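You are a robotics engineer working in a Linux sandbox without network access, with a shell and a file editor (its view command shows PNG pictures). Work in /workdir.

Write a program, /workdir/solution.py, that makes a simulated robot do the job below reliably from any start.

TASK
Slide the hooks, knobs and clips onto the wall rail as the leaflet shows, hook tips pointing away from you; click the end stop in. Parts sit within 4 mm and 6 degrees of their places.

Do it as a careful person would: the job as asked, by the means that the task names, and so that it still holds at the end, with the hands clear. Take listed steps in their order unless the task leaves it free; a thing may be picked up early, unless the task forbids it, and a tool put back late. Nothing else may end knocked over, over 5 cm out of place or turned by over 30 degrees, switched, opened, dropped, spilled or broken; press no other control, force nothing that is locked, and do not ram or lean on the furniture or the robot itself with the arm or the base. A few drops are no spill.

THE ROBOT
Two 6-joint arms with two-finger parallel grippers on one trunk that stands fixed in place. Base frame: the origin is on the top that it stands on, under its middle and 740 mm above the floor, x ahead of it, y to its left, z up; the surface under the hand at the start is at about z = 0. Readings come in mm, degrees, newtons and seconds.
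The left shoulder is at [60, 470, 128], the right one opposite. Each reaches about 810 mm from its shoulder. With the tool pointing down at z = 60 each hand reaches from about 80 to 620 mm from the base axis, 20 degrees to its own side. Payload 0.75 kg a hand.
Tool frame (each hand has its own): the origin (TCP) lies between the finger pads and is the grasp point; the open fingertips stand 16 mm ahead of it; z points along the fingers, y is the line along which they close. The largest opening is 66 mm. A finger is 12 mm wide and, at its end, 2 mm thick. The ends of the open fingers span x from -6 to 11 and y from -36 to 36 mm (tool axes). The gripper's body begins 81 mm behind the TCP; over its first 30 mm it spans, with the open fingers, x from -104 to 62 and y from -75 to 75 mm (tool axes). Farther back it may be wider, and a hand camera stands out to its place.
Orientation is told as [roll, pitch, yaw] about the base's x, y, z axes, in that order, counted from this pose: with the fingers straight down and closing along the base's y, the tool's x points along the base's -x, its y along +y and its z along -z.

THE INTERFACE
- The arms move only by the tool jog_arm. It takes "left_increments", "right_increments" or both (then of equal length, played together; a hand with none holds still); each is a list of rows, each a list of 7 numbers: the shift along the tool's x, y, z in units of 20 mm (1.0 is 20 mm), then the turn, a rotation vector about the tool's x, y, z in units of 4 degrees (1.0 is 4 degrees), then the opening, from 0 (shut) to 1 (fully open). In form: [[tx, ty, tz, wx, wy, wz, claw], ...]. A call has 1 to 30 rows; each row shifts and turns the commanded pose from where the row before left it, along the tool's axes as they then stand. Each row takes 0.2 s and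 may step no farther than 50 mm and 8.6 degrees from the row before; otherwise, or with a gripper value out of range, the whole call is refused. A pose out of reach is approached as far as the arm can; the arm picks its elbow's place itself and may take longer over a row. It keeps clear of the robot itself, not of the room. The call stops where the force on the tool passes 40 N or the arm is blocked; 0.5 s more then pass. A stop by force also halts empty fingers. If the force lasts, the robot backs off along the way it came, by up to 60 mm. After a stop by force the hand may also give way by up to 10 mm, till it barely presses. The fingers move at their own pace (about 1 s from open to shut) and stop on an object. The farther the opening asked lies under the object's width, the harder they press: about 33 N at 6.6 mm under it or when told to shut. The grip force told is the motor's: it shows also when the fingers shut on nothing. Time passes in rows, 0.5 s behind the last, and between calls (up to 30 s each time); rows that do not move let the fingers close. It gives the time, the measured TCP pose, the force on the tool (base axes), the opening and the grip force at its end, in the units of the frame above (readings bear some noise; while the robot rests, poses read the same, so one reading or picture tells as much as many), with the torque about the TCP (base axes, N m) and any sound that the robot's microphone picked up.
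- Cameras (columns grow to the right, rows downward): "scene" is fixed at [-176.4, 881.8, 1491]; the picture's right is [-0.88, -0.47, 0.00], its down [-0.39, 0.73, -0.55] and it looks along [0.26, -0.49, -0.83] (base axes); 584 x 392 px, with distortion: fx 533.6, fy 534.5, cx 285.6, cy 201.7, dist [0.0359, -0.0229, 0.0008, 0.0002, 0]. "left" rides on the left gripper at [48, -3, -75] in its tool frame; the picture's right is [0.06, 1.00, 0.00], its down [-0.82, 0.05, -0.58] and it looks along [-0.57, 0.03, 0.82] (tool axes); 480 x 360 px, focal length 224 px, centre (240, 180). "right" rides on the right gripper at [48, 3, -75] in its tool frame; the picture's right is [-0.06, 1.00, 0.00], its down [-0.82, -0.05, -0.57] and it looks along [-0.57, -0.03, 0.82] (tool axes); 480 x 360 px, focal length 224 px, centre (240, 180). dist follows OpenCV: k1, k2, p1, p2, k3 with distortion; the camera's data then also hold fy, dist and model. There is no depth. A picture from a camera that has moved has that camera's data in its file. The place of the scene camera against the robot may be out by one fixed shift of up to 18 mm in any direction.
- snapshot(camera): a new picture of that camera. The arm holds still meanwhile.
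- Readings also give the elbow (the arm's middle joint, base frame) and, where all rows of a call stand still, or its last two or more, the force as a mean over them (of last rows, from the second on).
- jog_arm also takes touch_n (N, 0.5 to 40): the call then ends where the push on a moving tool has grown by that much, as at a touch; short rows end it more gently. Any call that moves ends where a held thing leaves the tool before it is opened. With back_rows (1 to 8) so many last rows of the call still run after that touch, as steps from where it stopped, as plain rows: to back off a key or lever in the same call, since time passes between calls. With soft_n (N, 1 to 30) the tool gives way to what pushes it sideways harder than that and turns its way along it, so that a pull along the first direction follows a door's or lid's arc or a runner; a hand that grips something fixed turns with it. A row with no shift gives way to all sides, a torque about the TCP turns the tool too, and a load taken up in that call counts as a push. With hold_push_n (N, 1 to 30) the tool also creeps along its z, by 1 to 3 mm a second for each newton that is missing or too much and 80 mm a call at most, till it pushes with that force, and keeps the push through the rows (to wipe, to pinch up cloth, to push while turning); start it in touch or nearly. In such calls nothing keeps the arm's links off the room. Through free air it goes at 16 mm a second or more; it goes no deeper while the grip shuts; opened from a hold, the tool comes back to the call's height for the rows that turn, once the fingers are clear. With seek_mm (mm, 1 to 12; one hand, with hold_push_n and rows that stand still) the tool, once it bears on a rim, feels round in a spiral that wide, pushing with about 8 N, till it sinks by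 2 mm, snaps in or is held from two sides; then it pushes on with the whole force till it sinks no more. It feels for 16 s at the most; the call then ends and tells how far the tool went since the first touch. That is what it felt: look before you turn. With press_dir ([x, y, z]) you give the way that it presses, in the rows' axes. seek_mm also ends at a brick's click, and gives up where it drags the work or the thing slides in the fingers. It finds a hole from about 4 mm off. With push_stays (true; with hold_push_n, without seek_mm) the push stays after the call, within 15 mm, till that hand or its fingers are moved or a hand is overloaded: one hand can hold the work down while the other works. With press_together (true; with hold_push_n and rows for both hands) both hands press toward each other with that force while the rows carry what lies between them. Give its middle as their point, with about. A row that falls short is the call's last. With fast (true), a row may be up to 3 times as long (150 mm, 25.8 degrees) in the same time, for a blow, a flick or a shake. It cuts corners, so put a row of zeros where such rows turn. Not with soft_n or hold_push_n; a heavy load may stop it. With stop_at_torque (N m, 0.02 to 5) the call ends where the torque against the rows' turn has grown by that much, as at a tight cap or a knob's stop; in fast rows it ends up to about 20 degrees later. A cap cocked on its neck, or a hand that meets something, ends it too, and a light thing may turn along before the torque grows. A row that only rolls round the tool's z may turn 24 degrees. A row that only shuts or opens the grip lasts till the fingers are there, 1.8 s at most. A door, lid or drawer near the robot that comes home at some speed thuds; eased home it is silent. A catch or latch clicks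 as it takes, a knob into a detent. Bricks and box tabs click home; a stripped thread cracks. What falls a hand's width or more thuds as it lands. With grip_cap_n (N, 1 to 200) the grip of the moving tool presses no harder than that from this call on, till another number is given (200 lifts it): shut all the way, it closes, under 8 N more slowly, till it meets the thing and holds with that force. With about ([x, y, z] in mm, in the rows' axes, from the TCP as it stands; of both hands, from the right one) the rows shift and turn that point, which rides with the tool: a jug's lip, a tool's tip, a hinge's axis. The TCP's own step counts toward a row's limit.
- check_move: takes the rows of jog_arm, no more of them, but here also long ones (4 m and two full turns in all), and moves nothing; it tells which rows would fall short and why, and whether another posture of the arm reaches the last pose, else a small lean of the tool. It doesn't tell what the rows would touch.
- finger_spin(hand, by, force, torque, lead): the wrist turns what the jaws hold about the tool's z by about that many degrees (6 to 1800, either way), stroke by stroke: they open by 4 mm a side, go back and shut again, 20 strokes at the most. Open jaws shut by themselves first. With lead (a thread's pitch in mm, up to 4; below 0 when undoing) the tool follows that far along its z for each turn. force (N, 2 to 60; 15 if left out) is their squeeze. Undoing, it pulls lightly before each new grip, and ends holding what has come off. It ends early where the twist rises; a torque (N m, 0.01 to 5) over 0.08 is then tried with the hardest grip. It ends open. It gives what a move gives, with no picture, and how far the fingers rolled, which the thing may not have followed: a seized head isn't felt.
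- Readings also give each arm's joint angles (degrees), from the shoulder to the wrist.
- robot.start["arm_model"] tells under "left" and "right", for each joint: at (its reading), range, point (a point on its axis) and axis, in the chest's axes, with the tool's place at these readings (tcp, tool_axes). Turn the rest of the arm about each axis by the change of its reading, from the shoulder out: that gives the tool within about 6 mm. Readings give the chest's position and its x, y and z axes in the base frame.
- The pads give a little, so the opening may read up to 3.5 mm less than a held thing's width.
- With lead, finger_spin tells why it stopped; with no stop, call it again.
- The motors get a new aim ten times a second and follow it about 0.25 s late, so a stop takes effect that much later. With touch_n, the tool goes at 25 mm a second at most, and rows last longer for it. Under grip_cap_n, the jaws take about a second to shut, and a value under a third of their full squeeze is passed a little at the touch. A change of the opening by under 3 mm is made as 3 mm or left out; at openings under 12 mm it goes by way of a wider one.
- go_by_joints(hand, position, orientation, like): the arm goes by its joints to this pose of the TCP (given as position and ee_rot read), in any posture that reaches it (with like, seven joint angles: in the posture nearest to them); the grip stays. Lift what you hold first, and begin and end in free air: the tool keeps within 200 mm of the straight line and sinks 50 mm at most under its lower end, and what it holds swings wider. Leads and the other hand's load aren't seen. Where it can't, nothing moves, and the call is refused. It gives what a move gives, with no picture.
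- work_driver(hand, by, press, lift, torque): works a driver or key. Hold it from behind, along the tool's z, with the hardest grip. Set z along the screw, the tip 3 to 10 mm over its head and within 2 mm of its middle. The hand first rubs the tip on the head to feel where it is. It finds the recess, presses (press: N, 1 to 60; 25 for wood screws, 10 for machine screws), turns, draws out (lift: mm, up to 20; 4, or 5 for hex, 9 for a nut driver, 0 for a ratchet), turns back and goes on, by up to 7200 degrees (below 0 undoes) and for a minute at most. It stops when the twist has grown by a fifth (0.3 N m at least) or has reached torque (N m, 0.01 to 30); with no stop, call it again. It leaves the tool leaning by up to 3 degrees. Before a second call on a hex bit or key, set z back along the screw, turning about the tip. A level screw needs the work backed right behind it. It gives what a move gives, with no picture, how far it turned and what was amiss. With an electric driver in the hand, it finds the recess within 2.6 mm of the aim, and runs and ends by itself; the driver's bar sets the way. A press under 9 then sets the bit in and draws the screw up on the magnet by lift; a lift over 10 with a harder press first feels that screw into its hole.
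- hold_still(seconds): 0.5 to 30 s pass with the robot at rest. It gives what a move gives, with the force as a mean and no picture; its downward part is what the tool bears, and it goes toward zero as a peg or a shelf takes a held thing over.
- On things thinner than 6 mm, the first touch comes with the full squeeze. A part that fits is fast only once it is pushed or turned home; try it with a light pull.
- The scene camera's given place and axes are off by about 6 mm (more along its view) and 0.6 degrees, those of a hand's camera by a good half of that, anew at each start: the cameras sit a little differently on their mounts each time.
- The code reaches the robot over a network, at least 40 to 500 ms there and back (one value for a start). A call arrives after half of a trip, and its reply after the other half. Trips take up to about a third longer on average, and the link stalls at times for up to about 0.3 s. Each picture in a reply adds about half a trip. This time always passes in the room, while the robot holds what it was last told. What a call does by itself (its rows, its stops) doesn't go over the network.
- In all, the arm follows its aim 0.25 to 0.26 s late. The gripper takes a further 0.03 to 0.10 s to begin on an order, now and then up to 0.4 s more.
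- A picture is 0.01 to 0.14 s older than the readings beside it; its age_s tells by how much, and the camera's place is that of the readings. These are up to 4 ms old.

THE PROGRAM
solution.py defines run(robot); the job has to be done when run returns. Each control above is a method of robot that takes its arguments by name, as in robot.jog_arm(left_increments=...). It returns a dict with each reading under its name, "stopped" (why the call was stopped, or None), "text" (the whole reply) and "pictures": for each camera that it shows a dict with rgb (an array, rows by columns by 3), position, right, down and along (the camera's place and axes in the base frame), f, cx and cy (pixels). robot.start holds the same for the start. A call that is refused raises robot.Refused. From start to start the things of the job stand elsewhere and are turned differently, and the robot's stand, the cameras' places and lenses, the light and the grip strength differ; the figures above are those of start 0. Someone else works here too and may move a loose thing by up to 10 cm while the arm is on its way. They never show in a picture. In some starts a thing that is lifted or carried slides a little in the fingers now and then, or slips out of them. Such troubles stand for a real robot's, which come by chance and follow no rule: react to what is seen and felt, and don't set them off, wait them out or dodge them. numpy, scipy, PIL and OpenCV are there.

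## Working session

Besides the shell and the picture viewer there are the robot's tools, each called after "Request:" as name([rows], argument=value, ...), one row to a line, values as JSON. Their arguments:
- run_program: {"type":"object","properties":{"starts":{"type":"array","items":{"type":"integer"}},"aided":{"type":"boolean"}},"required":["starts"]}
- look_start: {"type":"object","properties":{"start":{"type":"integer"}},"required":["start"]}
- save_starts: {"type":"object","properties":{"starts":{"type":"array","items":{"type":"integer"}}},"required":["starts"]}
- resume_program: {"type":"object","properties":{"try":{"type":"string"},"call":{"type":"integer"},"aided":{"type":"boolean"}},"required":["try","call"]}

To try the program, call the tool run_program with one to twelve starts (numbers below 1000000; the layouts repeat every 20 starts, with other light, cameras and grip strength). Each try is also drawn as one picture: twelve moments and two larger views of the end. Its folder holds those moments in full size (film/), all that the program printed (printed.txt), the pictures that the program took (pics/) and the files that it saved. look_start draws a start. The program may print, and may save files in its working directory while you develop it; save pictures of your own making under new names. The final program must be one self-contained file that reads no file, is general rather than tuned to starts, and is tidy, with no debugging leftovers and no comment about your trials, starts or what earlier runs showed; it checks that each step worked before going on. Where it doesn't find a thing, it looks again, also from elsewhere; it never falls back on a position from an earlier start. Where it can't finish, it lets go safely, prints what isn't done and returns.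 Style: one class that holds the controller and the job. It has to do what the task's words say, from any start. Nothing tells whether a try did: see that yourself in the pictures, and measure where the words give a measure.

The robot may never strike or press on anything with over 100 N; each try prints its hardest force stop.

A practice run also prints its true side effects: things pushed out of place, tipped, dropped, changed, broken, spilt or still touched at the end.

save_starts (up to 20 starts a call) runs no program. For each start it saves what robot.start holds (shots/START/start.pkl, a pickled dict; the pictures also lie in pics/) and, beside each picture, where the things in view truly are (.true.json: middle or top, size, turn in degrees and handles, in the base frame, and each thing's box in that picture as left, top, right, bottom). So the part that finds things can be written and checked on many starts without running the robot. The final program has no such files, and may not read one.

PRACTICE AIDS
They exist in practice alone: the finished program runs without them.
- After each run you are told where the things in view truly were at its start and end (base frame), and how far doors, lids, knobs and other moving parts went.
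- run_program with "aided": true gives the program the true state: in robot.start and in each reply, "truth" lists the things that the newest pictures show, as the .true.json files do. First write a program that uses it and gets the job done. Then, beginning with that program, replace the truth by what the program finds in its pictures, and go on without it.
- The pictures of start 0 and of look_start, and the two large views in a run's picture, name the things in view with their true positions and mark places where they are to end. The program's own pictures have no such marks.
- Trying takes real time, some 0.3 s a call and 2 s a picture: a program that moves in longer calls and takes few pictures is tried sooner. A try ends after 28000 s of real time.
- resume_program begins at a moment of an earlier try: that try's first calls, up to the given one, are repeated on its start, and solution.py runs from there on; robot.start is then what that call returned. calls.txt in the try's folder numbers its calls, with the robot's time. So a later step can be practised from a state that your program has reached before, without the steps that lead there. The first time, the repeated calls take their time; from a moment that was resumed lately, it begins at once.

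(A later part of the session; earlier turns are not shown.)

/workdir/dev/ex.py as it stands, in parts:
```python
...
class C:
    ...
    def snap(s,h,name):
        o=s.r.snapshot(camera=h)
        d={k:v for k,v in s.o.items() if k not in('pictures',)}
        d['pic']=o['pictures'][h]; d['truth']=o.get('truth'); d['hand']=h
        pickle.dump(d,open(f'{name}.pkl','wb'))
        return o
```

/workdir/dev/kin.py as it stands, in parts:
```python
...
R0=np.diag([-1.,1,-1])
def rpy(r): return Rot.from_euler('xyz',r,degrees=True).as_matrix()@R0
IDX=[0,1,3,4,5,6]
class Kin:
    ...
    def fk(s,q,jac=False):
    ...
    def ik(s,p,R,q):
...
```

View /workdir/z1.png

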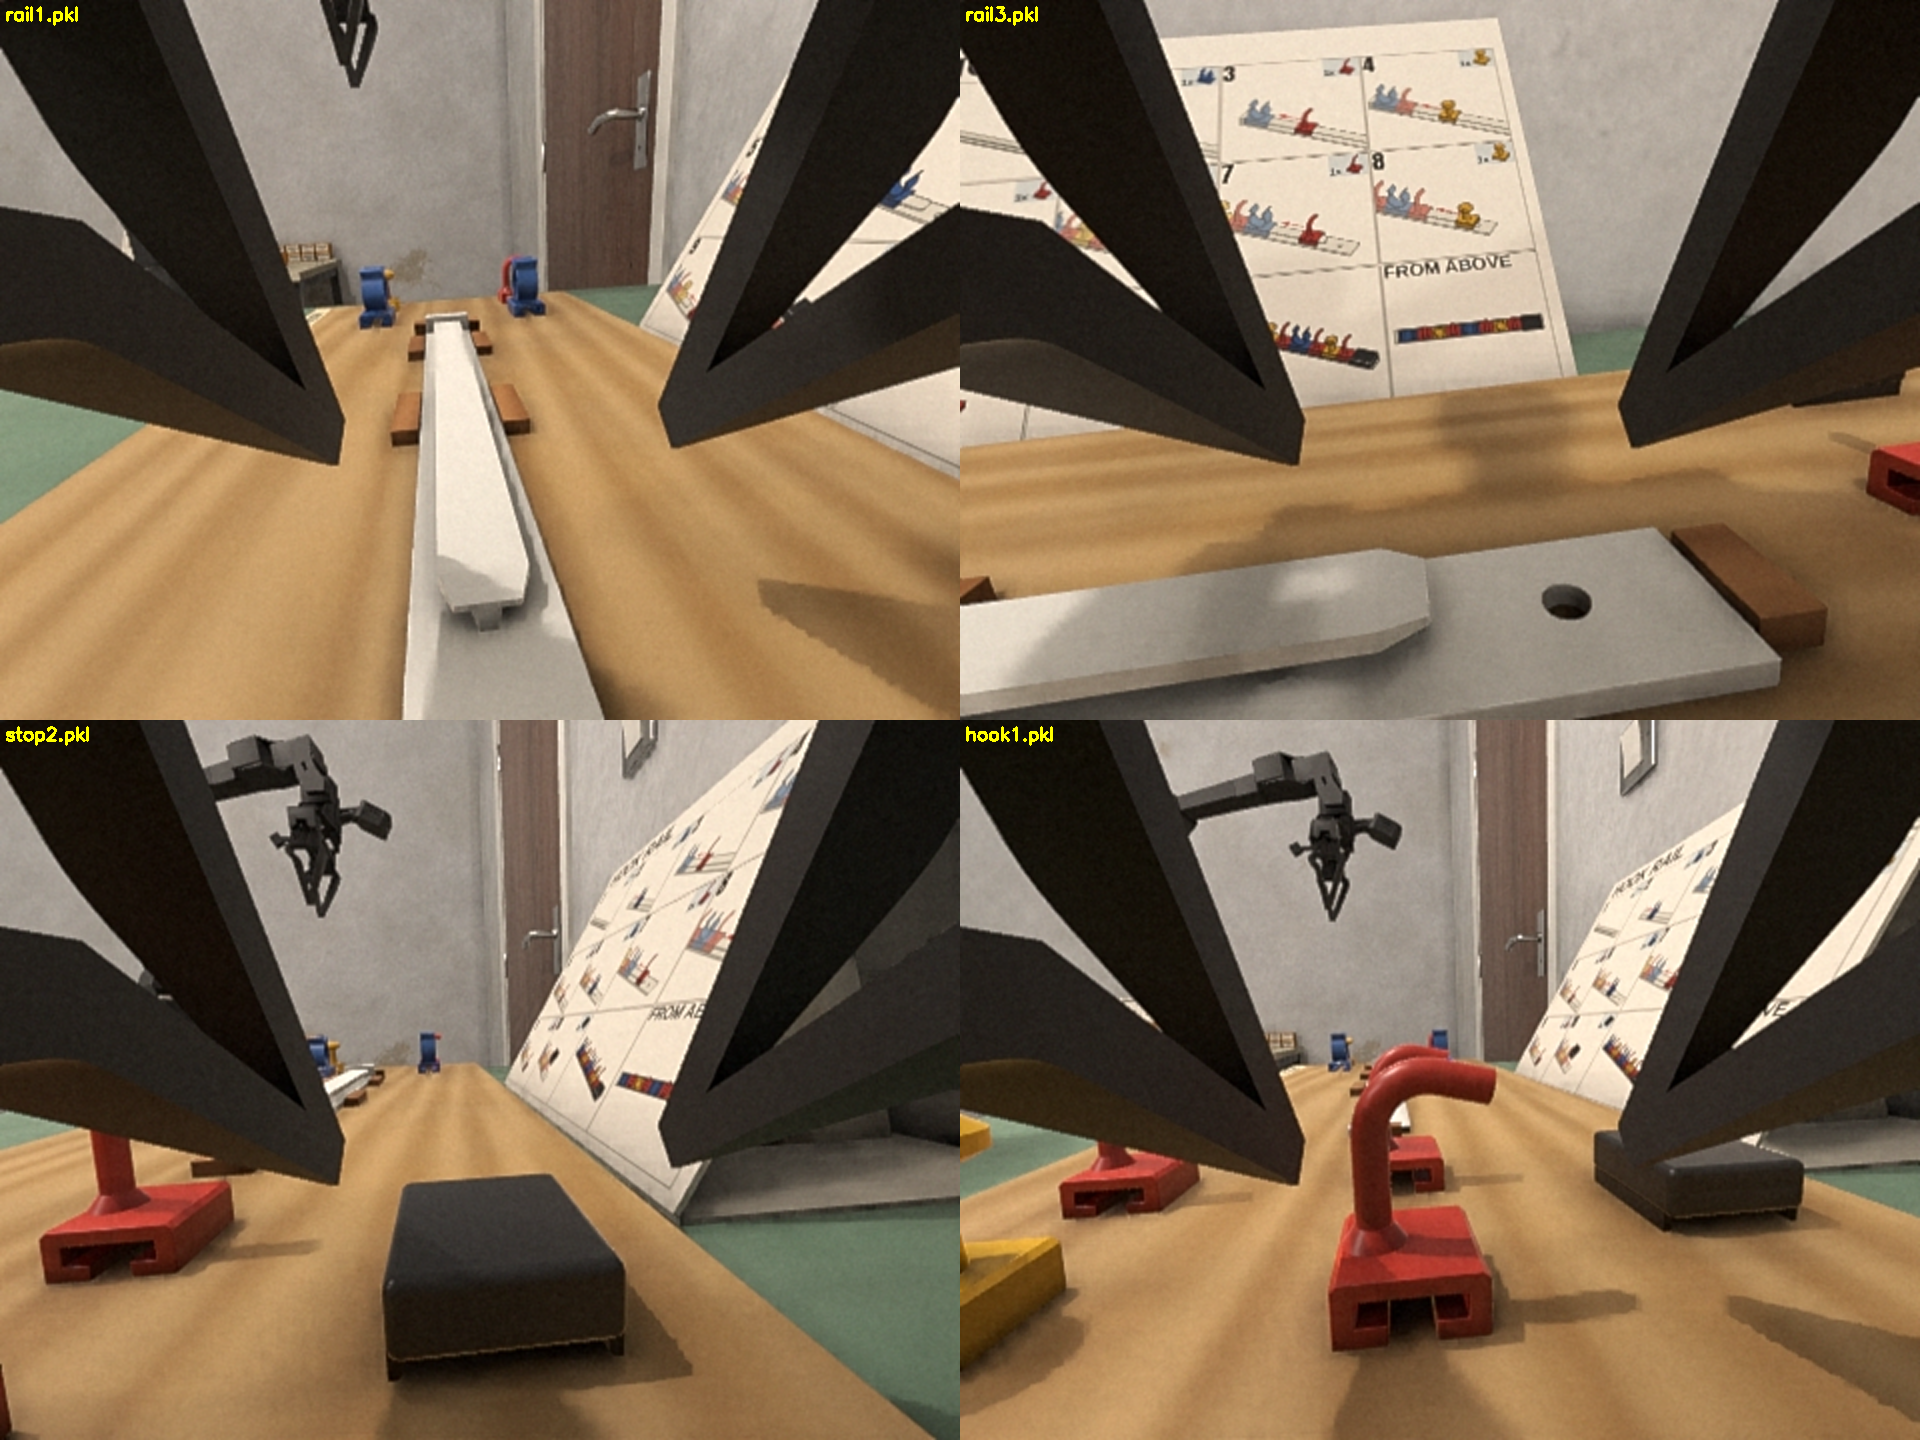

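View /workdir/z.png

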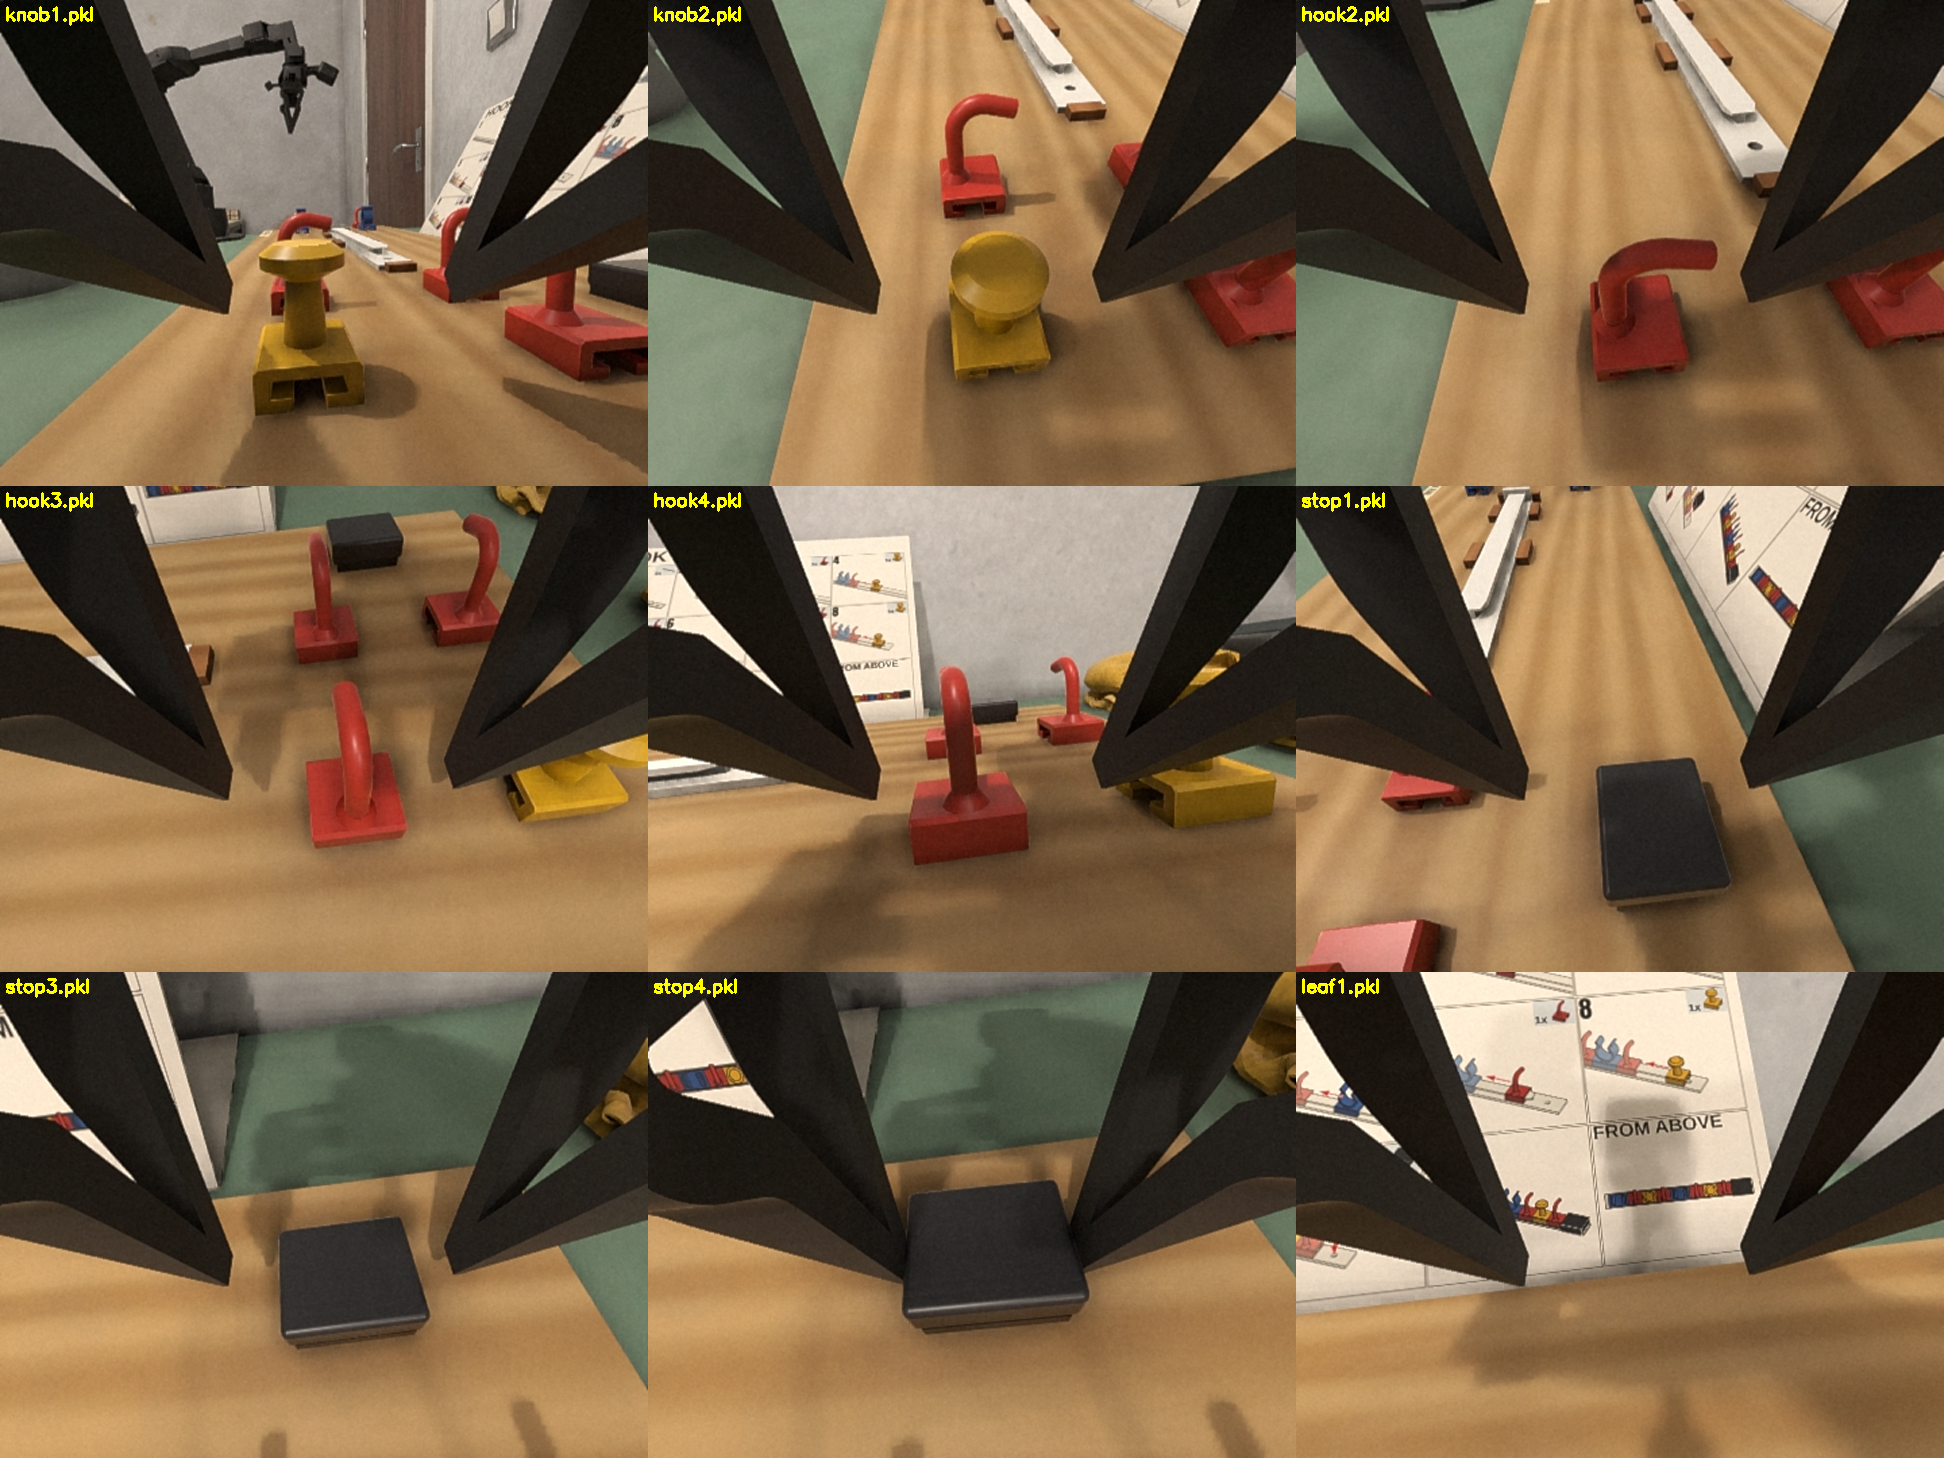

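```bash
cd /workdir; cat > solution.py <<'EOF'
import sys; sys.path.insert(0,'/workdir/dev')
from ex import *
from kin import *
def run(robot):
    c=C(robot); h='right'
    K=Kin(robot.start,h)
    rail=[t for t in robot.start['truth'] if t['name']=='wall rail'][0]['centre']
    y0=rail[1]-170+26
    rng=np.random.default_rng(0)
    c.go('left',[300,420,280],[0,0,0])
    c.go(h,[355,y0-30,150],[0,0,0])
    c.go(h,[375,y0,110],[0,0,90])
    log=[]
    def go(p,r,**k):
        o=c.go(h,p,r,quiet=True,**k)
        log.append(dict(p=np.array(p),r=np.array(r),o={k:v for k,v in o.items() if k not in('pictures','truth')}))
    for i in range(24):
        go(np.array([375,y0,85])+rng.uniform(-1,1,3)*[15,20,18],np.array([0,0,90])+rng.uniform(-1,1,3)*[5,5,5])
        c.snap(h,f'a{i:02d}')
    q0,_=K.ik(np.array([375,y0,100.]),rpy([0,0,90]),[50,30,60,0,90,-40])
    for j in range(6):
        for d in list(np.arange(0,2.1,.25))+list(np.arange(1.75,-2.1,-.25))+list(np.arange(-1.75,.1,.25)):
            q=q0.copy();q[j]+=d*(1 if j<3 else 2)
            p,R=K.fk(q)
            go(p,Rot.from_matrix(R@R0).as_euler('xyz',degrees=True))
    pickle.dump((robot.start,log),open('log.pk','wb'))
EOF
```

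```text
(no output)
```

Request:
run_program(starts=[0,3], aided=true)

```text
start 0: the program ran to its end; ended at 211 s after 249 calls; force stops 0; side effects: none; picture: runs/005_start0/film.png
truly, at the start (base frame, mm): broom clip middle [455.0, 320.0, 48.0], turned -90.0 degrees; sliding hook middle [292.0, -170.0, 47.0], turned -90.0 degrees; sliding knob middle [310.0, 395.0, 43.0], turned -90.0 degrees; sliding hook middle [387.0, -245.0, 47.0], turned -90.0 degrees; broom clip middle [310.0, 320.0, 48.0], turned -90.0 degrees; sliding hook middle [387.0, -170.0, 47.0], turned -90.0 degrees; sliding knob middle [290.0, -245.0, 43.0], turned -90.0 degrees; sliding hook middle [457.0, 395.0, 47.0], turned -90.0 degrees; end stop middle [475.0, -207.0, 30.0], turned -90.0 degrees; wall rail middle [375.0, 75.0, 31.0], turned -90.0 degrees; hook rail jig board middle [375.0, 75.0, 17.0], turned -90.0 degrees; hook rail leaflet middle [648.0, 68.0, 133.0], turned -90.0 degrees
truly, at the end (base frame, mm): broom clip middle [455.0, 320.0, 48.0], turned -90.0 degrees; sliding hook middle [292.0, -170.0, 47.0], turned -90.0 degrees; sliding knob middle [310.0, 395.0, 43.0], turned -90.0 degrees; sliding hook middle [387.0, -245.0, 47.0], turned -90.0 degrees; broom clip middle [310.0, 320.0, 48.0], turned -90.0 degrees; sliding knob middle [290.0, -245.0, 43.0], turned -90.0 degrees; sliding hook middle [457.0, 395.0, 47.0], turned -90.0 degrees; hook rail jig board middle [375.0, 75.0, 17.0], turned -90.0 degrees; wall rail middle [375.0, 75.0, 31.0], turned -90.0 degrees; hook rail leaflet middle [648.0, 68.0, 133.0], turned -90.0 degrees; folded yellow t-shirt middle [325.0, -468.0, 10.0], turned -91.0 degrees; folded yellow t-shirt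 middle [315.0, -472.0, 31.0], turned -89.0 degrees
left cmd [300. 420. 280.] [0, 0, 0] -> [303.2, 418.2, 276.5] [0.1, 0.6, -0.2] [2.3, -0.1, 1.7] 66.1 None t 1.4
right cmd [355. -99. 150.] [0, 0, 0] -> [353.7, -97.1, 141.9] [-0.8, 0.5, 0.1] [3.2, 4.1, 0.3] 66.1 None t 2.9
right cmd [375. -69. 110.] [0, 0, 90] -> [374.7, -71.4, 114.0] [0.0, -0.4, 89.6] [-3.5, -3.5, -0.9] 66.1 None t 6.5

start 3: the program ran to its end; ended at 190 s after 249 calls; force stops 0; side effects: none; picture: runs/005_start3/film.png
truly, at the start (base frame, mm): broom clip middle [455.0, 270.0, 48.0], turned -90.0 degrees; sliding hook middle [292.0, -220.0, 47.0], turned -90.0 degrees; sliding knob middle [310.0, 345.0, 43.0], turned -90.0 degrees; sliding hook middle [387.0, -295.0, 47.0], turned -90.0 degrees; broom clip middle [310.0, 270.0, 48.0], turned -90.0 degrees; sliding hook middle [387.0, -220.0, 47.0], turned -90.0 degrees; sliding knob middle [290.0, -295.0, 43.0], turned -90.0 degrees; sliding hook middle [457.0, 345.0, 47.0], turned -90.0 degrees; end stop middle [475.0, -257.0, 30.0], turned -90.0 degrees; wall rail middle [375.0, 25.0, 31.0], turned -90.0 degrees; hook rail jig board middle [375.0, 25.0, 17.0], turned -90.0 degrees; hook rail leaflet middle [640.0, 25.0, 133.0], turned -90.0 degrees
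truly, at the end (base frame, mm): broom clip middle [455.0, 270.0, 48.0], turned -90.0 degrees; sliding knob middle [310.0, 345.0, 43.0], turned -90.0 degrees; sliding hook middle [387.0, -295.0, 47.0], turned -90.0 degrees; broom clip middle [310.0, 270.0, 48.0], turned -90.0 degrees; sliding hook middle [387.0, -220.0, 47.0], turned -90.0 degrees; sliding knob middle [290.0, -295.0, 43.0], turned -90.0 degrees; sliding hook middle [457.0, 345.0, 47.0], turned -90.0 degrees; end stop middle [475.0, -257.0, 30.0], turned -90.0 degrees; hook rail jig board middle [375.0, 25.0, 17.0], turned -90.0 degrees; wall rail middle [375.0, 25.0, 31.0], turned -90.0 degrees; hook rail leaflet middle [640.0, 25.0, 133.0], turned -90.0 degrees; folded yellow t-shirt middle [325.0, -518.0, 10.0], turned -91.0 degrees; folded yellow t-shirt middle [315.0, -522.0, 31.0], turned -89.0 degrees
left cmd [300. 420. 280.] [0, 0, 0] -> [302.8, 418.4, 276.4] [-0.3, 0.4, 0.1] [2.8, -1.0, 1.3] 66.0 None t 2.6
right cmd [ 355. -149.  150.] [0, 0, 0] -> [354.6, -146.7, 142.7] [-0.7, 0.9, -0.3] [2.1, 3.0, -0.4] 66.0 None t 4.1
right cmd [ 375. -119.  110.] [0, 0, 90] -> [375.0, -121.9, 113.3] [0.2, -0.2, 89.2] [-3.1, -2.8, -1.0] 66.0 None t 7.7
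```

```bash
cd /workdir; python3 -c "import matplotlib" ; cat > dev/an1.py <<'EOF'
import sys;sys.path.insert(0,'/workdir/dev')
from kin import *
import pickle
np.set_printoptions(precision=2,suppress=True,linewidth=200)
for run in sys.argv[1:]:
    st,log=pickle.load(open(run+'/log.pk','rb'))
    K=Kin(st,'right');h='right'
    QC=[];QM=[]
    for l in log:
        q=np.array(l['o'][h+'_joint angles'])[IDX]
        qm,_=K.ik(np.array(l['o'][h+'_position']),rpy(l['o'][h+'_ee_rot']),q)
        qc,_=K.ik(l['p'],rpy(l['r']),q)
        QC.append(qc);QM.append(qm)
    QC=np.array(QC);QM=np.array(QM)
    for i in range(1,14): print('dcmd',QC[i]-QC[i-1],'err',QM[i]-QC[i],log[i]['o'][h+'_force'])
    for j in range(6):
        s=slice(24+33*j,24+33*j+33)
        print(j,'c',QC[s,j]-QC[24,j]);print('  e',(QM-QC)[s,j])
EOF
python3 dev/an1.py runs/005_start0 runs/005_start3
```

```text
dcmd [ -1.62   7.12 -16.14   7.83  14.8    5.97] err [ 0.11 -1.12  1.24 -0.31 -0.7  -0.58] [-3.1, -4.3, -1.3]
dcmd [ 0.01 -7.81 12.41 -6.77 -8.82 -4.56] err [-0.16  1.46 -0.47  0.26  0.31 -0.35] [2.8, 3.4, 1.2]
dcmd [ 2.28  0.33  4.35  0.69 -6.41  1.54] err [-0.32  0.98 -0.8   0.03  0.69 -0.28] [3.1, 3.2, -0.6]
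dcmd [ -3.48   3.86 -13.47   6.59  15.08  -4.72] err [ 0.16 -0.86  0.79 -0.29 -0.53 -0.04] [-2.8, -3.7, -1.1]
dcmd [ 0.14 -0.89  7.45 -0.77 -9.57  3.3 ] err [-0.18  0.07  0.16  0.25 -0.09 -0.53] [1.5, 2.8, 0.3]
dcmd [ 3.13  0.19 -5.93 -3.22  3.96  3.53] err [-0.21 -0.08  1.28  0.18 -0.73 -0.09] [-2.1, -2.5, -1.5]
dcmd [-4.26 -2.15  7.64  6.41 -4.66 -8.57] err [ 0.12  1.45 -0.05 -0.16 -0.05  0.25] [3.8, 4.3, 1.1]
dcmd [ 6.19  1.95 -6.16 -8.99  5.56 13.39] err [-0.28 -0.58  1.52  0.38 -1.04 -0.36] [-1.9, -3.0, -1.0]
dcmd [-5.78 -5.05 11.03  8.27 -8.37 -7.25] err [ 0.11  1.42 -0.42 -0.19  0.33  0.18] [3.8, 3.9, -0.2]
dcmd [ 0.78  0.91  0.94 -2.1  -2.42 -4.91] err [-0.25  0.28 -0.28  0.52  0.19 -0.19] [2.4, 2.3, 1.1]
dcmd [ 4.85  3.3  -7.59 -6.    3.82  3.71] err [-0.35 -1.34  1.54  0.33 -0.87 -0.59] [-3.8, -4.4, -1.6]
dcmd [-1.58  2.4  -5.26  2.61  4.72 -2.89] err [ 0.02 -1.15  1.29 -0.21 -0.59  0.01] [-2.5, -4.3, -1.4]
dcmd [-3.1  -1.97  1.66  1.15  0.1  -1.18] err [ 0.01  0.75  0.2   0.04 -0.36 -0.23] [3.0, 3.0, 0.6]
0 c [ 0.    0.25  0.5   0.75  1.    1.25  1.5   1.75  2.    1.75  1.5   1.25  1.    0.75  0.5   0.25  0.   -0.25 -0.5  -0.75 -1.   -1.25 -1.5  -1.75 -2.   -1.75 -1.5  -1.25 -1.   -0.75 -0.5  -0.25  0.  ]
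  e [-0.31 -0.22 -0.19 -0.25 -0.23 -0.13 -0.31 -0.08 -0.07  0.18  0.32  0.34  0.23  0.18  0.33  0.28  0.23  0.31  0.28  0.21  0.25  0.27  0.26  0.25  0.24  0.03 -0.05 -0.09 -0.07 -0.08 -0.13 -0.09 -0.04]
1 c [ 0.    0.25  0.5   0.75  1.    1.25  1.5   1.75  2.    1.75  1.5   1.25  1.    0.75  0.5   0.25  0.   -0.25 -0.5  -0.75 -1.   -1.25 -1.5  -1.75 -2.   -1.75 -1.5  -1.25 -1.   -0.75 -0.5  -0.25  0.  ]
  e [ 0.45  0.18 -0.05 -0.33 -0.56 -0.75 -0.97 -1.15 -1.02 -0.83 -0.53 -0.28  0.04  0.26  0.48  0.66  0.9   1.03  1.24  1.4   1.35  1.41  1.44  1.39  1.26  1.02  0.74  0.46  0.18 -0.06 -0.36 -0.61 -0.83]
2 c [-0.    0.25  0.5   0.75  1.    1.25  1.5   1.75  2.    1.75  1.5   1.25  1.    0.75  0.5   0.25 -0.   -0.25 -0.5  -0.75 -1.   -1.25 -1.5  -1.75 -2.   -1.75 -1.5  -1.25 -1.   -0.75 -0.5  -0.25 -0.  ]
  e [0.8  0.95 0.57 0.43 0.53 0.85 0.56 0.34 0.35 0.69 0.89 0.98 0.83 0.86 0.82 0.86 1.04 0.97 1.22 0.52 0.76 0.49 0.69 0.86 1.06 0.68 0.4  0.49 0.32 0.21 0.5  0.41 0.33]
3 c [-0.   0.5  1.   1.5  2.   2.5  3.   3.5  4.   3.5  3.   2.5  2.   1.5  1.   0.5 -0.  -0.5 -1.  -1.5 -2.  -2.5 -3.  -3.5 -4.  -3.5 -3.  -2.5 -2.  -1.5 -1.  -0.5 -0. ]
  e [ 0.13 -0.41 -0.26 -0.24 -0.13 -0.13 -0.2  -0.2  -0.33  0.23  0.16  0.08  0.07  0.43  0.36  0.35  0.2   0.2   0.19  0.12  0.04  0.54  0.47  0.46  0.38 -0.19 -0.12 -0.11 -0.03 -0.1  -0.09 -0.02 -0.24]
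4 c [ 0.   0.5  1.   1.5  2.   2.5  3.   3.5  4.   3.5  3.   2.5  2.   1.5  1.   0.5  0.  -0.5 -1.  -1.5 -2.  -2.5 -3.  -3.5 -4.  -3.5 -3.  -2.5 -2.  -1.5 -1.  -0.5  0. ]
  e [-0.3  -0.27 -0.36 -0.41 -0.61 -0.85 -0.7  -0.87 -0.67 -0.17 -0.16 -0.22  0.   -0.57 -0.05 -0.43  0.09 -0.31  0.07  0.1  -0.08 -0.21  0.11 -0.04 -0.25 -0.88 -1.   -0.99 -1.04 -1.2  -0.98 -0.85 -0.64]
5 c [ 0.   0.5  1.   1.5  2.   2.5  3.   3.5  4.   3.5  3.   2.5  2.   1.5  1.   0.5  0.  -0.5 -1.  -1.5 -2.  -2.5 -3.  -3.5 -4.  -3.5 -3.  -2.5 -2.  -1.5 -1.  -0.5  0. ]
  e [ 0.09 -0.11 -0.21 -0.69 -0.28 -0.17 -0.38 -0.39 -0.37  0.14  0.62  0.17  0.48  0.18  0.28  0.47  0.72  0.25  0.34  0.52  0.21  0.61  0.19  0.45  0.65  0.05 -0.19 -0.26 -0.35  0.04 -0.03 -0.34 -0.04]
dcmd [ -1.48   5.8  -13.37   7.66  13.8    5.37] err [ 0.12 -0.63  0.3   0.07 -0.04 -0.38] [-2.8, -3.1, -0.6]
dcmd [-0.24 -6.69  9.79 -6.62 -7.72 -4.16] err [ 0.24  1.68 -1.12  0.29  0.88  0.18] [2.8, 3.3, -0.5]
dcmd [ 2.43  0.5   4.23  0.77 -6.4   1.6 ] err [-0.18  0.83 -0.84 -0.03  0.75 -0.24] [2.4, 3.4, -0.3]
dcmd [ -3.57   3.01 -11.88   6.37  14.73  -5.4 ] err [ 0.17 -0.92  0.66 -0.02 -0.43  0.15] [-3.1, -2.5, -1.0]
dcmd [ 0.08 -0.14  6.25 -0.55 -9.16  3.31] err [ 0.06 -0.58 -0.4   0.27  0.23 -0.42] [1.2, 1.5, 0.5]
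dcmd [ 3.42 -0.79 -4.4  -3.15  3.22  4.12] err [-0.24  0.16  0.52  0.24 -0.14 -0.27] [-1.0, -1.7, -0.8]
dcmd [-4.69 -0.93  5.53  6.47 -3.32 -9.59] err [ 0.02  1.06 -0.42  0.03  0.15  0.03] [3.4, 3.5, 0.8]
dcmd [ 6.77  0.68 -3.96 -9.22  4.06 14.87] err [-0.25  0.34  0.77  0.53 -0.51 -0.51] [-0.7, -1.8, -0.6]
dcmd [-6.45 -3.52  8.12  8.58 -6.46 -8.76] err [ 0.25  1.27 -0.39 -0.23  0.37  0.05] [3.1, 2.9, 0.2]
dcmd [ 0.85  0.94  1.03 -2.09 -2.69 -4.69] err [-0.22  0.09  0.07  0.22 -0.08 -0.09] [2.8, 0.8, 0.6]
dcmd [ 5.39  2.21 -5.55 -6.15  2.51  4.86] err [-0.19 -0.83  0.64  0.45 -0.38 -0.23] [-1.1, -2.5, -0.6]
dcmd [-1.63  2.08 -4.53  2.58  4.44 -3.17] err [ 0.35 -0.77  0.56 -0.19 -0.24  0.25] [-2.7, -2.5, -1.2]
dcmd [-3.39 -1.5   0.64  1.19  0.7  -1.6 ] err [ 0.44  0.89 -0.   -0.14 -0.44  0.43] [2.1, 2.6, 0.6]
0 c [ 0.    0.25  0.5   0.75  1.    1.25  1.5   1.75  2.    1.75  1.5   1.25  1.    0.75  0.5   0.25 -0.   -0.25 -0.5  -0.75 -1.   -1.25 -1.5  -1.75 -2.   -1.75 -1.5  -1.25 -1.   -0.75 -0.5  -0.25 -0.  ]
  e [-0.25 -0.17 -0.09 -0.05 -0.32 -0.27 -0.22 -0.23 -0.31 -0.08  0.03  0.29  0.12  0.16  0.13  0.11  0.27  0.02  0.12  0.11  0.12  0.13  0.16  0.31  0.1  -0.18 -0.1  -0.13 -0.26 -0.33 -0.18 -0.3  -0.38]
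1 c [ 0.    0.25  0.5   0.75  1.    1.25  1.5   1.75  2.    1.75  1.5   1.25  1.    0.75  0.5   0.25 -0.   -0.25 -0.5  -0.75 -1.   -1.25 -1.5  -1.75 -2.   -1.75 -1.5  -1.25 -1.   -0.75 -0.5  -0.25  0.  ]
  e [ 0.63  0.31  0.05 -0.22 -0.47 -0.7  -0.94 -0.99 -0.61 -0.33 -0.08  0.17  0.42  0.64  0.9   1.11  1.38  1.39  1.34  1.49  1.44  1.41  1.24  1.39  1.28  0.92  0.64  0.32  0.08 -0.19 -0.45 -0.68 -0.89]
2 c [-0.    0.25  0.5   0.75  1.    1.25  1.5   1.75  2.    1.75  1.5   1.25  1.    0.75  0.5   0.25 -0.   -0.25 -0.5  -0.75 -1.   -1.25 -1.5  -1.75 -2.   -1.75 -1.5  -1.25 -1.   -0.75 -0.5  -0.25 -0.  ]
  e [ 0.37  0.11 -0.07  0.2   0.11 -0.06 -0.22  0.24 -0.02  0.29  0.44  0.26  0.25  0.31  0.59  0.51  0.56  0.59  0.66  0.45  0.36  0.53  0.48  0.21  0.4   0.08  0.04 -0.13 -0.14 -0.23 -0.04 -0.24 -0.18]
3 c [ 0.   0.5  1.   1.5  2.   2.5  3.   3.5  4.   3.5  3.   2.5  2.   1.5  1.   0.5  0.  -0.5 -1.  -1.5 -2.  -2.5 -3.  -3.5 -4.  -3.5 -3.  -2.5 -2.  -1.5 -1.  -0.5  0. ]
  e [ 0.18 -0.09  0.   -0.21 -0.04 -0.04 -0.39 -0.01 -0.14  0.36  0.34  0.26  0.25  0.23  0.14 -0.01  0.43  0.48  0.47  0.31  0.37  0.36  0.35  0.34  0.4   0.13  0.07  0.01 -0.13 -0.12 -0.11 -0.24 -0.08]
4 c [ 0.   0.5  1.   1.5  2.   2.5  3.   3.5  4.   3.5  3.   2.5  2.   1.5  1.   0.5  0.  -0.5 -1.  -1.5 -2.  -2.5 -3.  -3.5 -4.  -3.5 -3.  -2.5 -2.  -1.5 -1.  -0.5  0. ]
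  e [-0.33 -0.81 -0.25 -0.67 -0.27 -0.68 -0.62 -0.65 -0.62 -0.03  0.21  0.27 -0.14  0.11 -0.17  0.24  0.31  0.05 -0.02  0.42  0.28 -0.01  0.44  0.34 -0.01 -0.52 -0.49 -0.43 -0.53 -0.54 -0.17 -0.68 -0.5 ]
5 c [-0.   0.5  1.   1.5  2.   2.5  3.   3.5  4.   3.5  3.   2.5  2.   1.5  1.   0.5 -0.  -0.5 -1.  -1.5 -2.  -2.5 -3.  -3.5 -4.  -3.5 -3.  -2.5 -2.  -1.5 -1.  -0.5 -0. ]
  e [ 0.11 -0.39 -0.3  -0.01 -0.07 -0.21 -0.32 -0.18 -0.18  0.22  0.43  0.24  0.49  0.29  0.14  0.55  0.24  0.45  0.05  0.35  0.05  0.39  0.34  0.44  0.4  -0.11 -0.1  -0.2  -0.21 -0.25 -0.19 -0.33 -0.19]Traceback (most recent call last):
  File "<string>", line 1, in <module>
    import matplotlib
ModuleNotFoundError: No module named 'matplotlib'
```

Request:
save_starts(starts=[20,21,22,23,24,25,26,27,28,29,30,31,32,33,34,35,36,37,38,39])

```text
shots/20: start.pkl, pics/000_scene.true.json, pics/000_right.true.json, pics/000_left.true.json
shots/21: start.pkl, pics/000_scene.true.json, pics/000_right.true.json, pics/000_left.true.json
shots/22: start.pkl, pics/000_scene.true.json, pics/000_right.true.json, pics/000_left.true.json
shots/23: start.pkl, pics/000_scene.true.json, pics/000_right.true.json, pics/000_left.true.json
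shots/24: start.pkl, pics/000_scene.true.json, pics/000_right.true.json, pics/000_left.true.json
shots/25: start.pkl, pics/000_scene.true.json, pics/000_right.true.json, pics/000_left.true.json
shots/26: start.pkl, pics/000_scene.true.json, pics/000_right.true.json, pics/000_left.true.json
shots/27: start.pkl, pics/000_scene.true.json, pics/000_right.true.json, pics/000_left.true.json
shots/28: start.pkl, pics/000_scene.true.json, pics/000_right.true.json, pics/000_left.true.json
shots/29: start.pkl, pics/000_scene.true.json, pics/000_right.true.json, pics/000_left.true.json
shots/30: start.pkl, pics/000_scene.true.json, pics/000_right.true.json, pics/000_left.true.json
shots/31: start.pkl, pics/000_scene.true.json, pics/000_right.true.json, pics/000_left.true.json
shots/32: start.pkl, pics/000_scene.true.json, pics/000_right.true.json, pics/000_left.true.json
shots/33: start.pkl, pics/000_scene.true.json, pics/000_right.true.json, pics/000_left.true.json
shots/34: start.pkl, pics/000_scene.true.json, pics/000_right.true.json, pics/000_left.true.json
shots/35: start.pkl, pics/000_scene.true.json, pics/000_right.true.json, pics/000_left.true.json
shots/36: start.pkl, pics/000_scene.true.json, pics/000_right.true.json, pics/000_left.true.json
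shots/37: start.pkl, pics/000_scene.true.json, pics/000_right.true.json, pics/000_left.true.json
shots/38: start.pkl, pics/000_scene.true.json, pics/000_right.true.json, pics/000_left.true.json
shots/39: start.pkl, pics/000_scene.true.json, pics/000_right.true.json, pics/000_left.true.json
```

```bash
cd /workdir; python3 -c "
import cv2,numpy as np,pickle
ims=[cv2.resize(cv2.rotate(cv2.imread(f'shots/{i}/pics/000_{c}.png'),cv2.ROTATE_180),(200,150),interpolation=cv2.INTER_AREA) for i in range(40) for c in ('left','right')]
cv2.imwrite('m1.png',np.vstack([np.hstack(ims[r*10:r*10+10]) for r in range(8)]))
import json
for i in range(40):
    s=pickle.load(open(f'shots/{i}/start.pkl','rb'))
    t=json.load(open(f'shots/{i}/pics/000_scene.true.json'))['things']
    r=[x for x in t if x['name']=='wall rail'][0]
    print(i,r['centre'][:2],r['yaw'],[(s['pictures'][c]['f'],s['pictures'][c]['cx'],'dist' in s['pictures'][c]) for c in('left','right')],s['left_ee_rot'][2],s['right_ee_rot'][2]) if i%4==0 or i>30 else 0
"
```

```text
0 [375.0, 75.0] -90.0 [(224.2, 240.0, False), (224.2, 240.0, False)] 0.0 0.1
4 [375.0, 75.0] -90.0 [(224.2, 240.0, False), (224.2, 240.0, False)] 0.0 0.1
8 [375.0, 25.0] -90.0 [(224.2, 240.0, False), (224.2, 240.0, False)] -0.1 0.1
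12 [375.0, 75.0] -90.0 [(224.2, 240.0, False), (224.2, 240.0, False)] 0.0 0.1
16 [375.0, 75.0] -90.0 [(224.2, 240.0, False), (224.2, 240.0, False)] 0.0 0.1
20 [375.0, 75.0] -90.0 [(224.2, 240.0, False), (224.2, 240.0, False)] 0.0 0.1
24 [375.0, 75.0] -90.0 [(224.2, 240.0, False), (224.2, 240.0, False)] 0.0 0.1
28 [375.0, 25.0] -90.0 [(224.2, 240.0, False), (224.2, 240.0, False)] 0.0 0.1
31 [375.0, 75.0] -90.0 [(224.2, 240.0, False), (224.2, 240.0, False)] -0.1 0.1
32 [375.0, 75.0] -90.0 [(224.2, 240.0, False), (224.2, 240.0, False)] -0.1 0.1
33 [375.0, 75.0] -90.0 [(224.2, 240.0, False), (224.2, 240.0, False)] 0.0 0.2
34 [375.0, 75.0] -90.0 [(224.2, 240.0, False), (224.2, 240.0, False)] 0.0 0.1
35 [375.0, 75.0] -90.0 [(224.2, 240.0, False), (224.2, 240.0, False)] 0.0 0.1
36 [375.0, 75.0] -90.0 [(224.2, 240.0, False), (224.2, 240.0, False)] -0.1 0.1
37 [375.0, 75.0] -90.0 [(224.2, 240.0, False), (224.2, 240.0, False)] 0.0 0.1
38 [375.0, 75.0] -90.0 [(224.2, 240.0, False), (224.2, 240.0, False)] 0.0 0.0
39 [375.0, 75.0] -90.0 [(224.2, 240.0, False), (224.2, 240.0, False)] 0.0 0.1
```

View /workdir/m1.png

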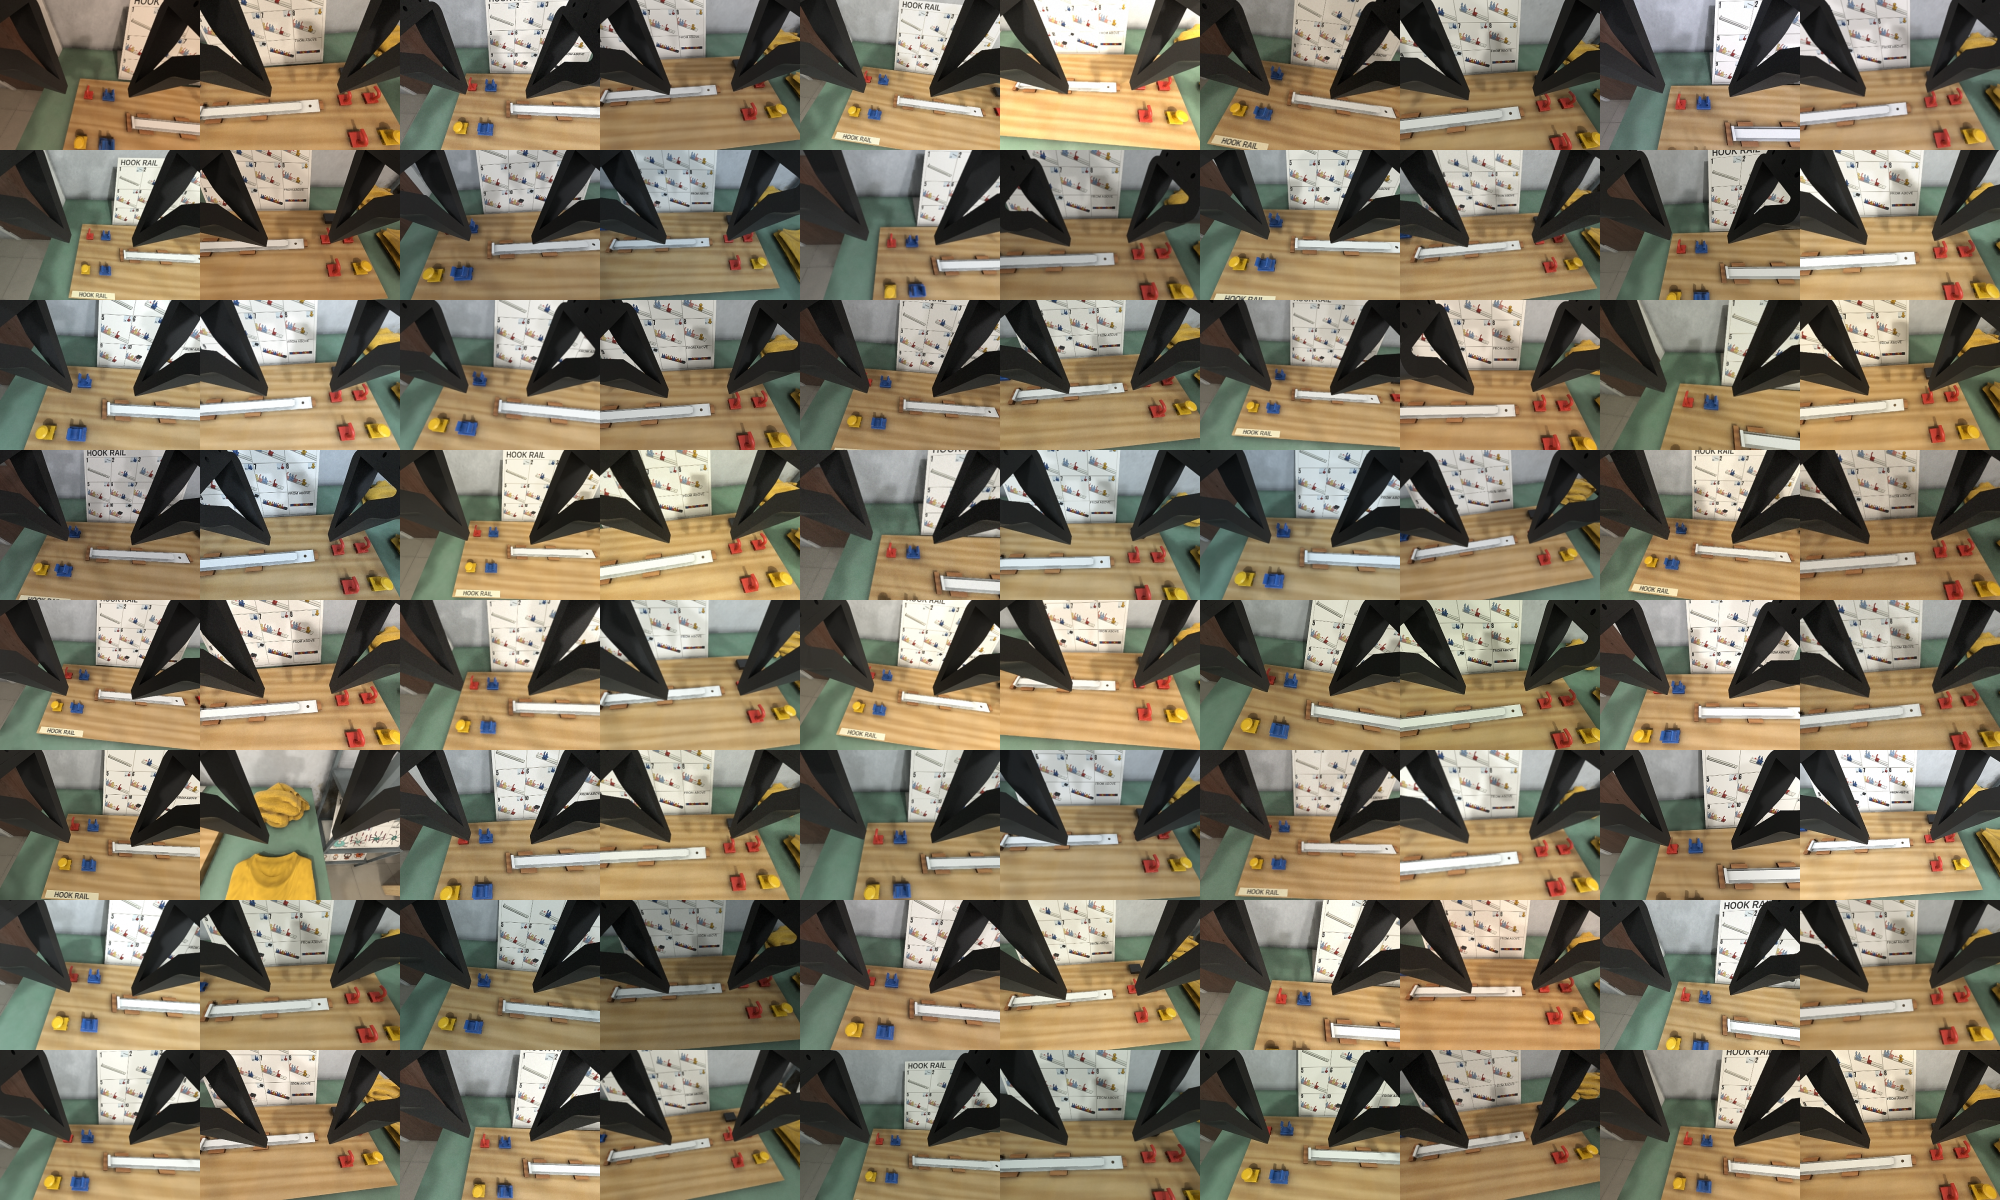

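```bash
cd /workdir; cat > dev/zoom.py <<'EOF'
import sys,pickle,cv2,numpy as np
# zoom.py out scale file x0 y0 x1 y1 [file ...]  (unrotated pixel coords with ticks)
def crop(f,x0,y0,x1,y1,s):
    im=pickle.load(open(f,'rb'))['pic']['rgb'][:,:,::-1] if f.endswith('pkl') else cv2.imread(f)
    c=cv2.resize(np.ascontiguousarray(im[y0:y1,x0:x1]),None,fx=s,fy=s,interpolation=cv2.INTER_CUBIC)
    for x in range((x0+9)//10*10,x1,10):
        cv2.line(c,((x-x0)*s,0),((x-x0)*s,6),(0,255,0),1)
        if x%20==0: cv2.putText(c,str(x),((x-x0)*s-12,18),0,0.4,(0,255,0),1)
    for y in range((y0+9)//10*10,y1,10):
        cv2.line(c,(0,(y-y0)*s),(6,(y-y0)*s),(0,255,0),1)
        if y%20==0: cv2.putText(c,str(y),(8,(y-y0)*s+4),0,0.4,(0,255,0),1)
    return c
s=int(sys.argv[1]);a=sys.argv[2:]
cs=[crop(a[i],*map(int,a[i+1:i+5]),s) for i in range(0,len(a),5)]
H=max(c.shape[0] for c in cs)
cv2.imwrite('/workdir/z.png',np.hstack([np.pad(c,((0,H-c.shape[0]),(0,4),(0,0))) for c in cs]))
EOF
cd runs/004_start0; python3 ../../dev/zoom.py 6 hook1.pkl 195 30 310 210 knob1.pkl 195 40 305 200 rail1.pkl 190 30 290 110
```

```text
(no output)
```

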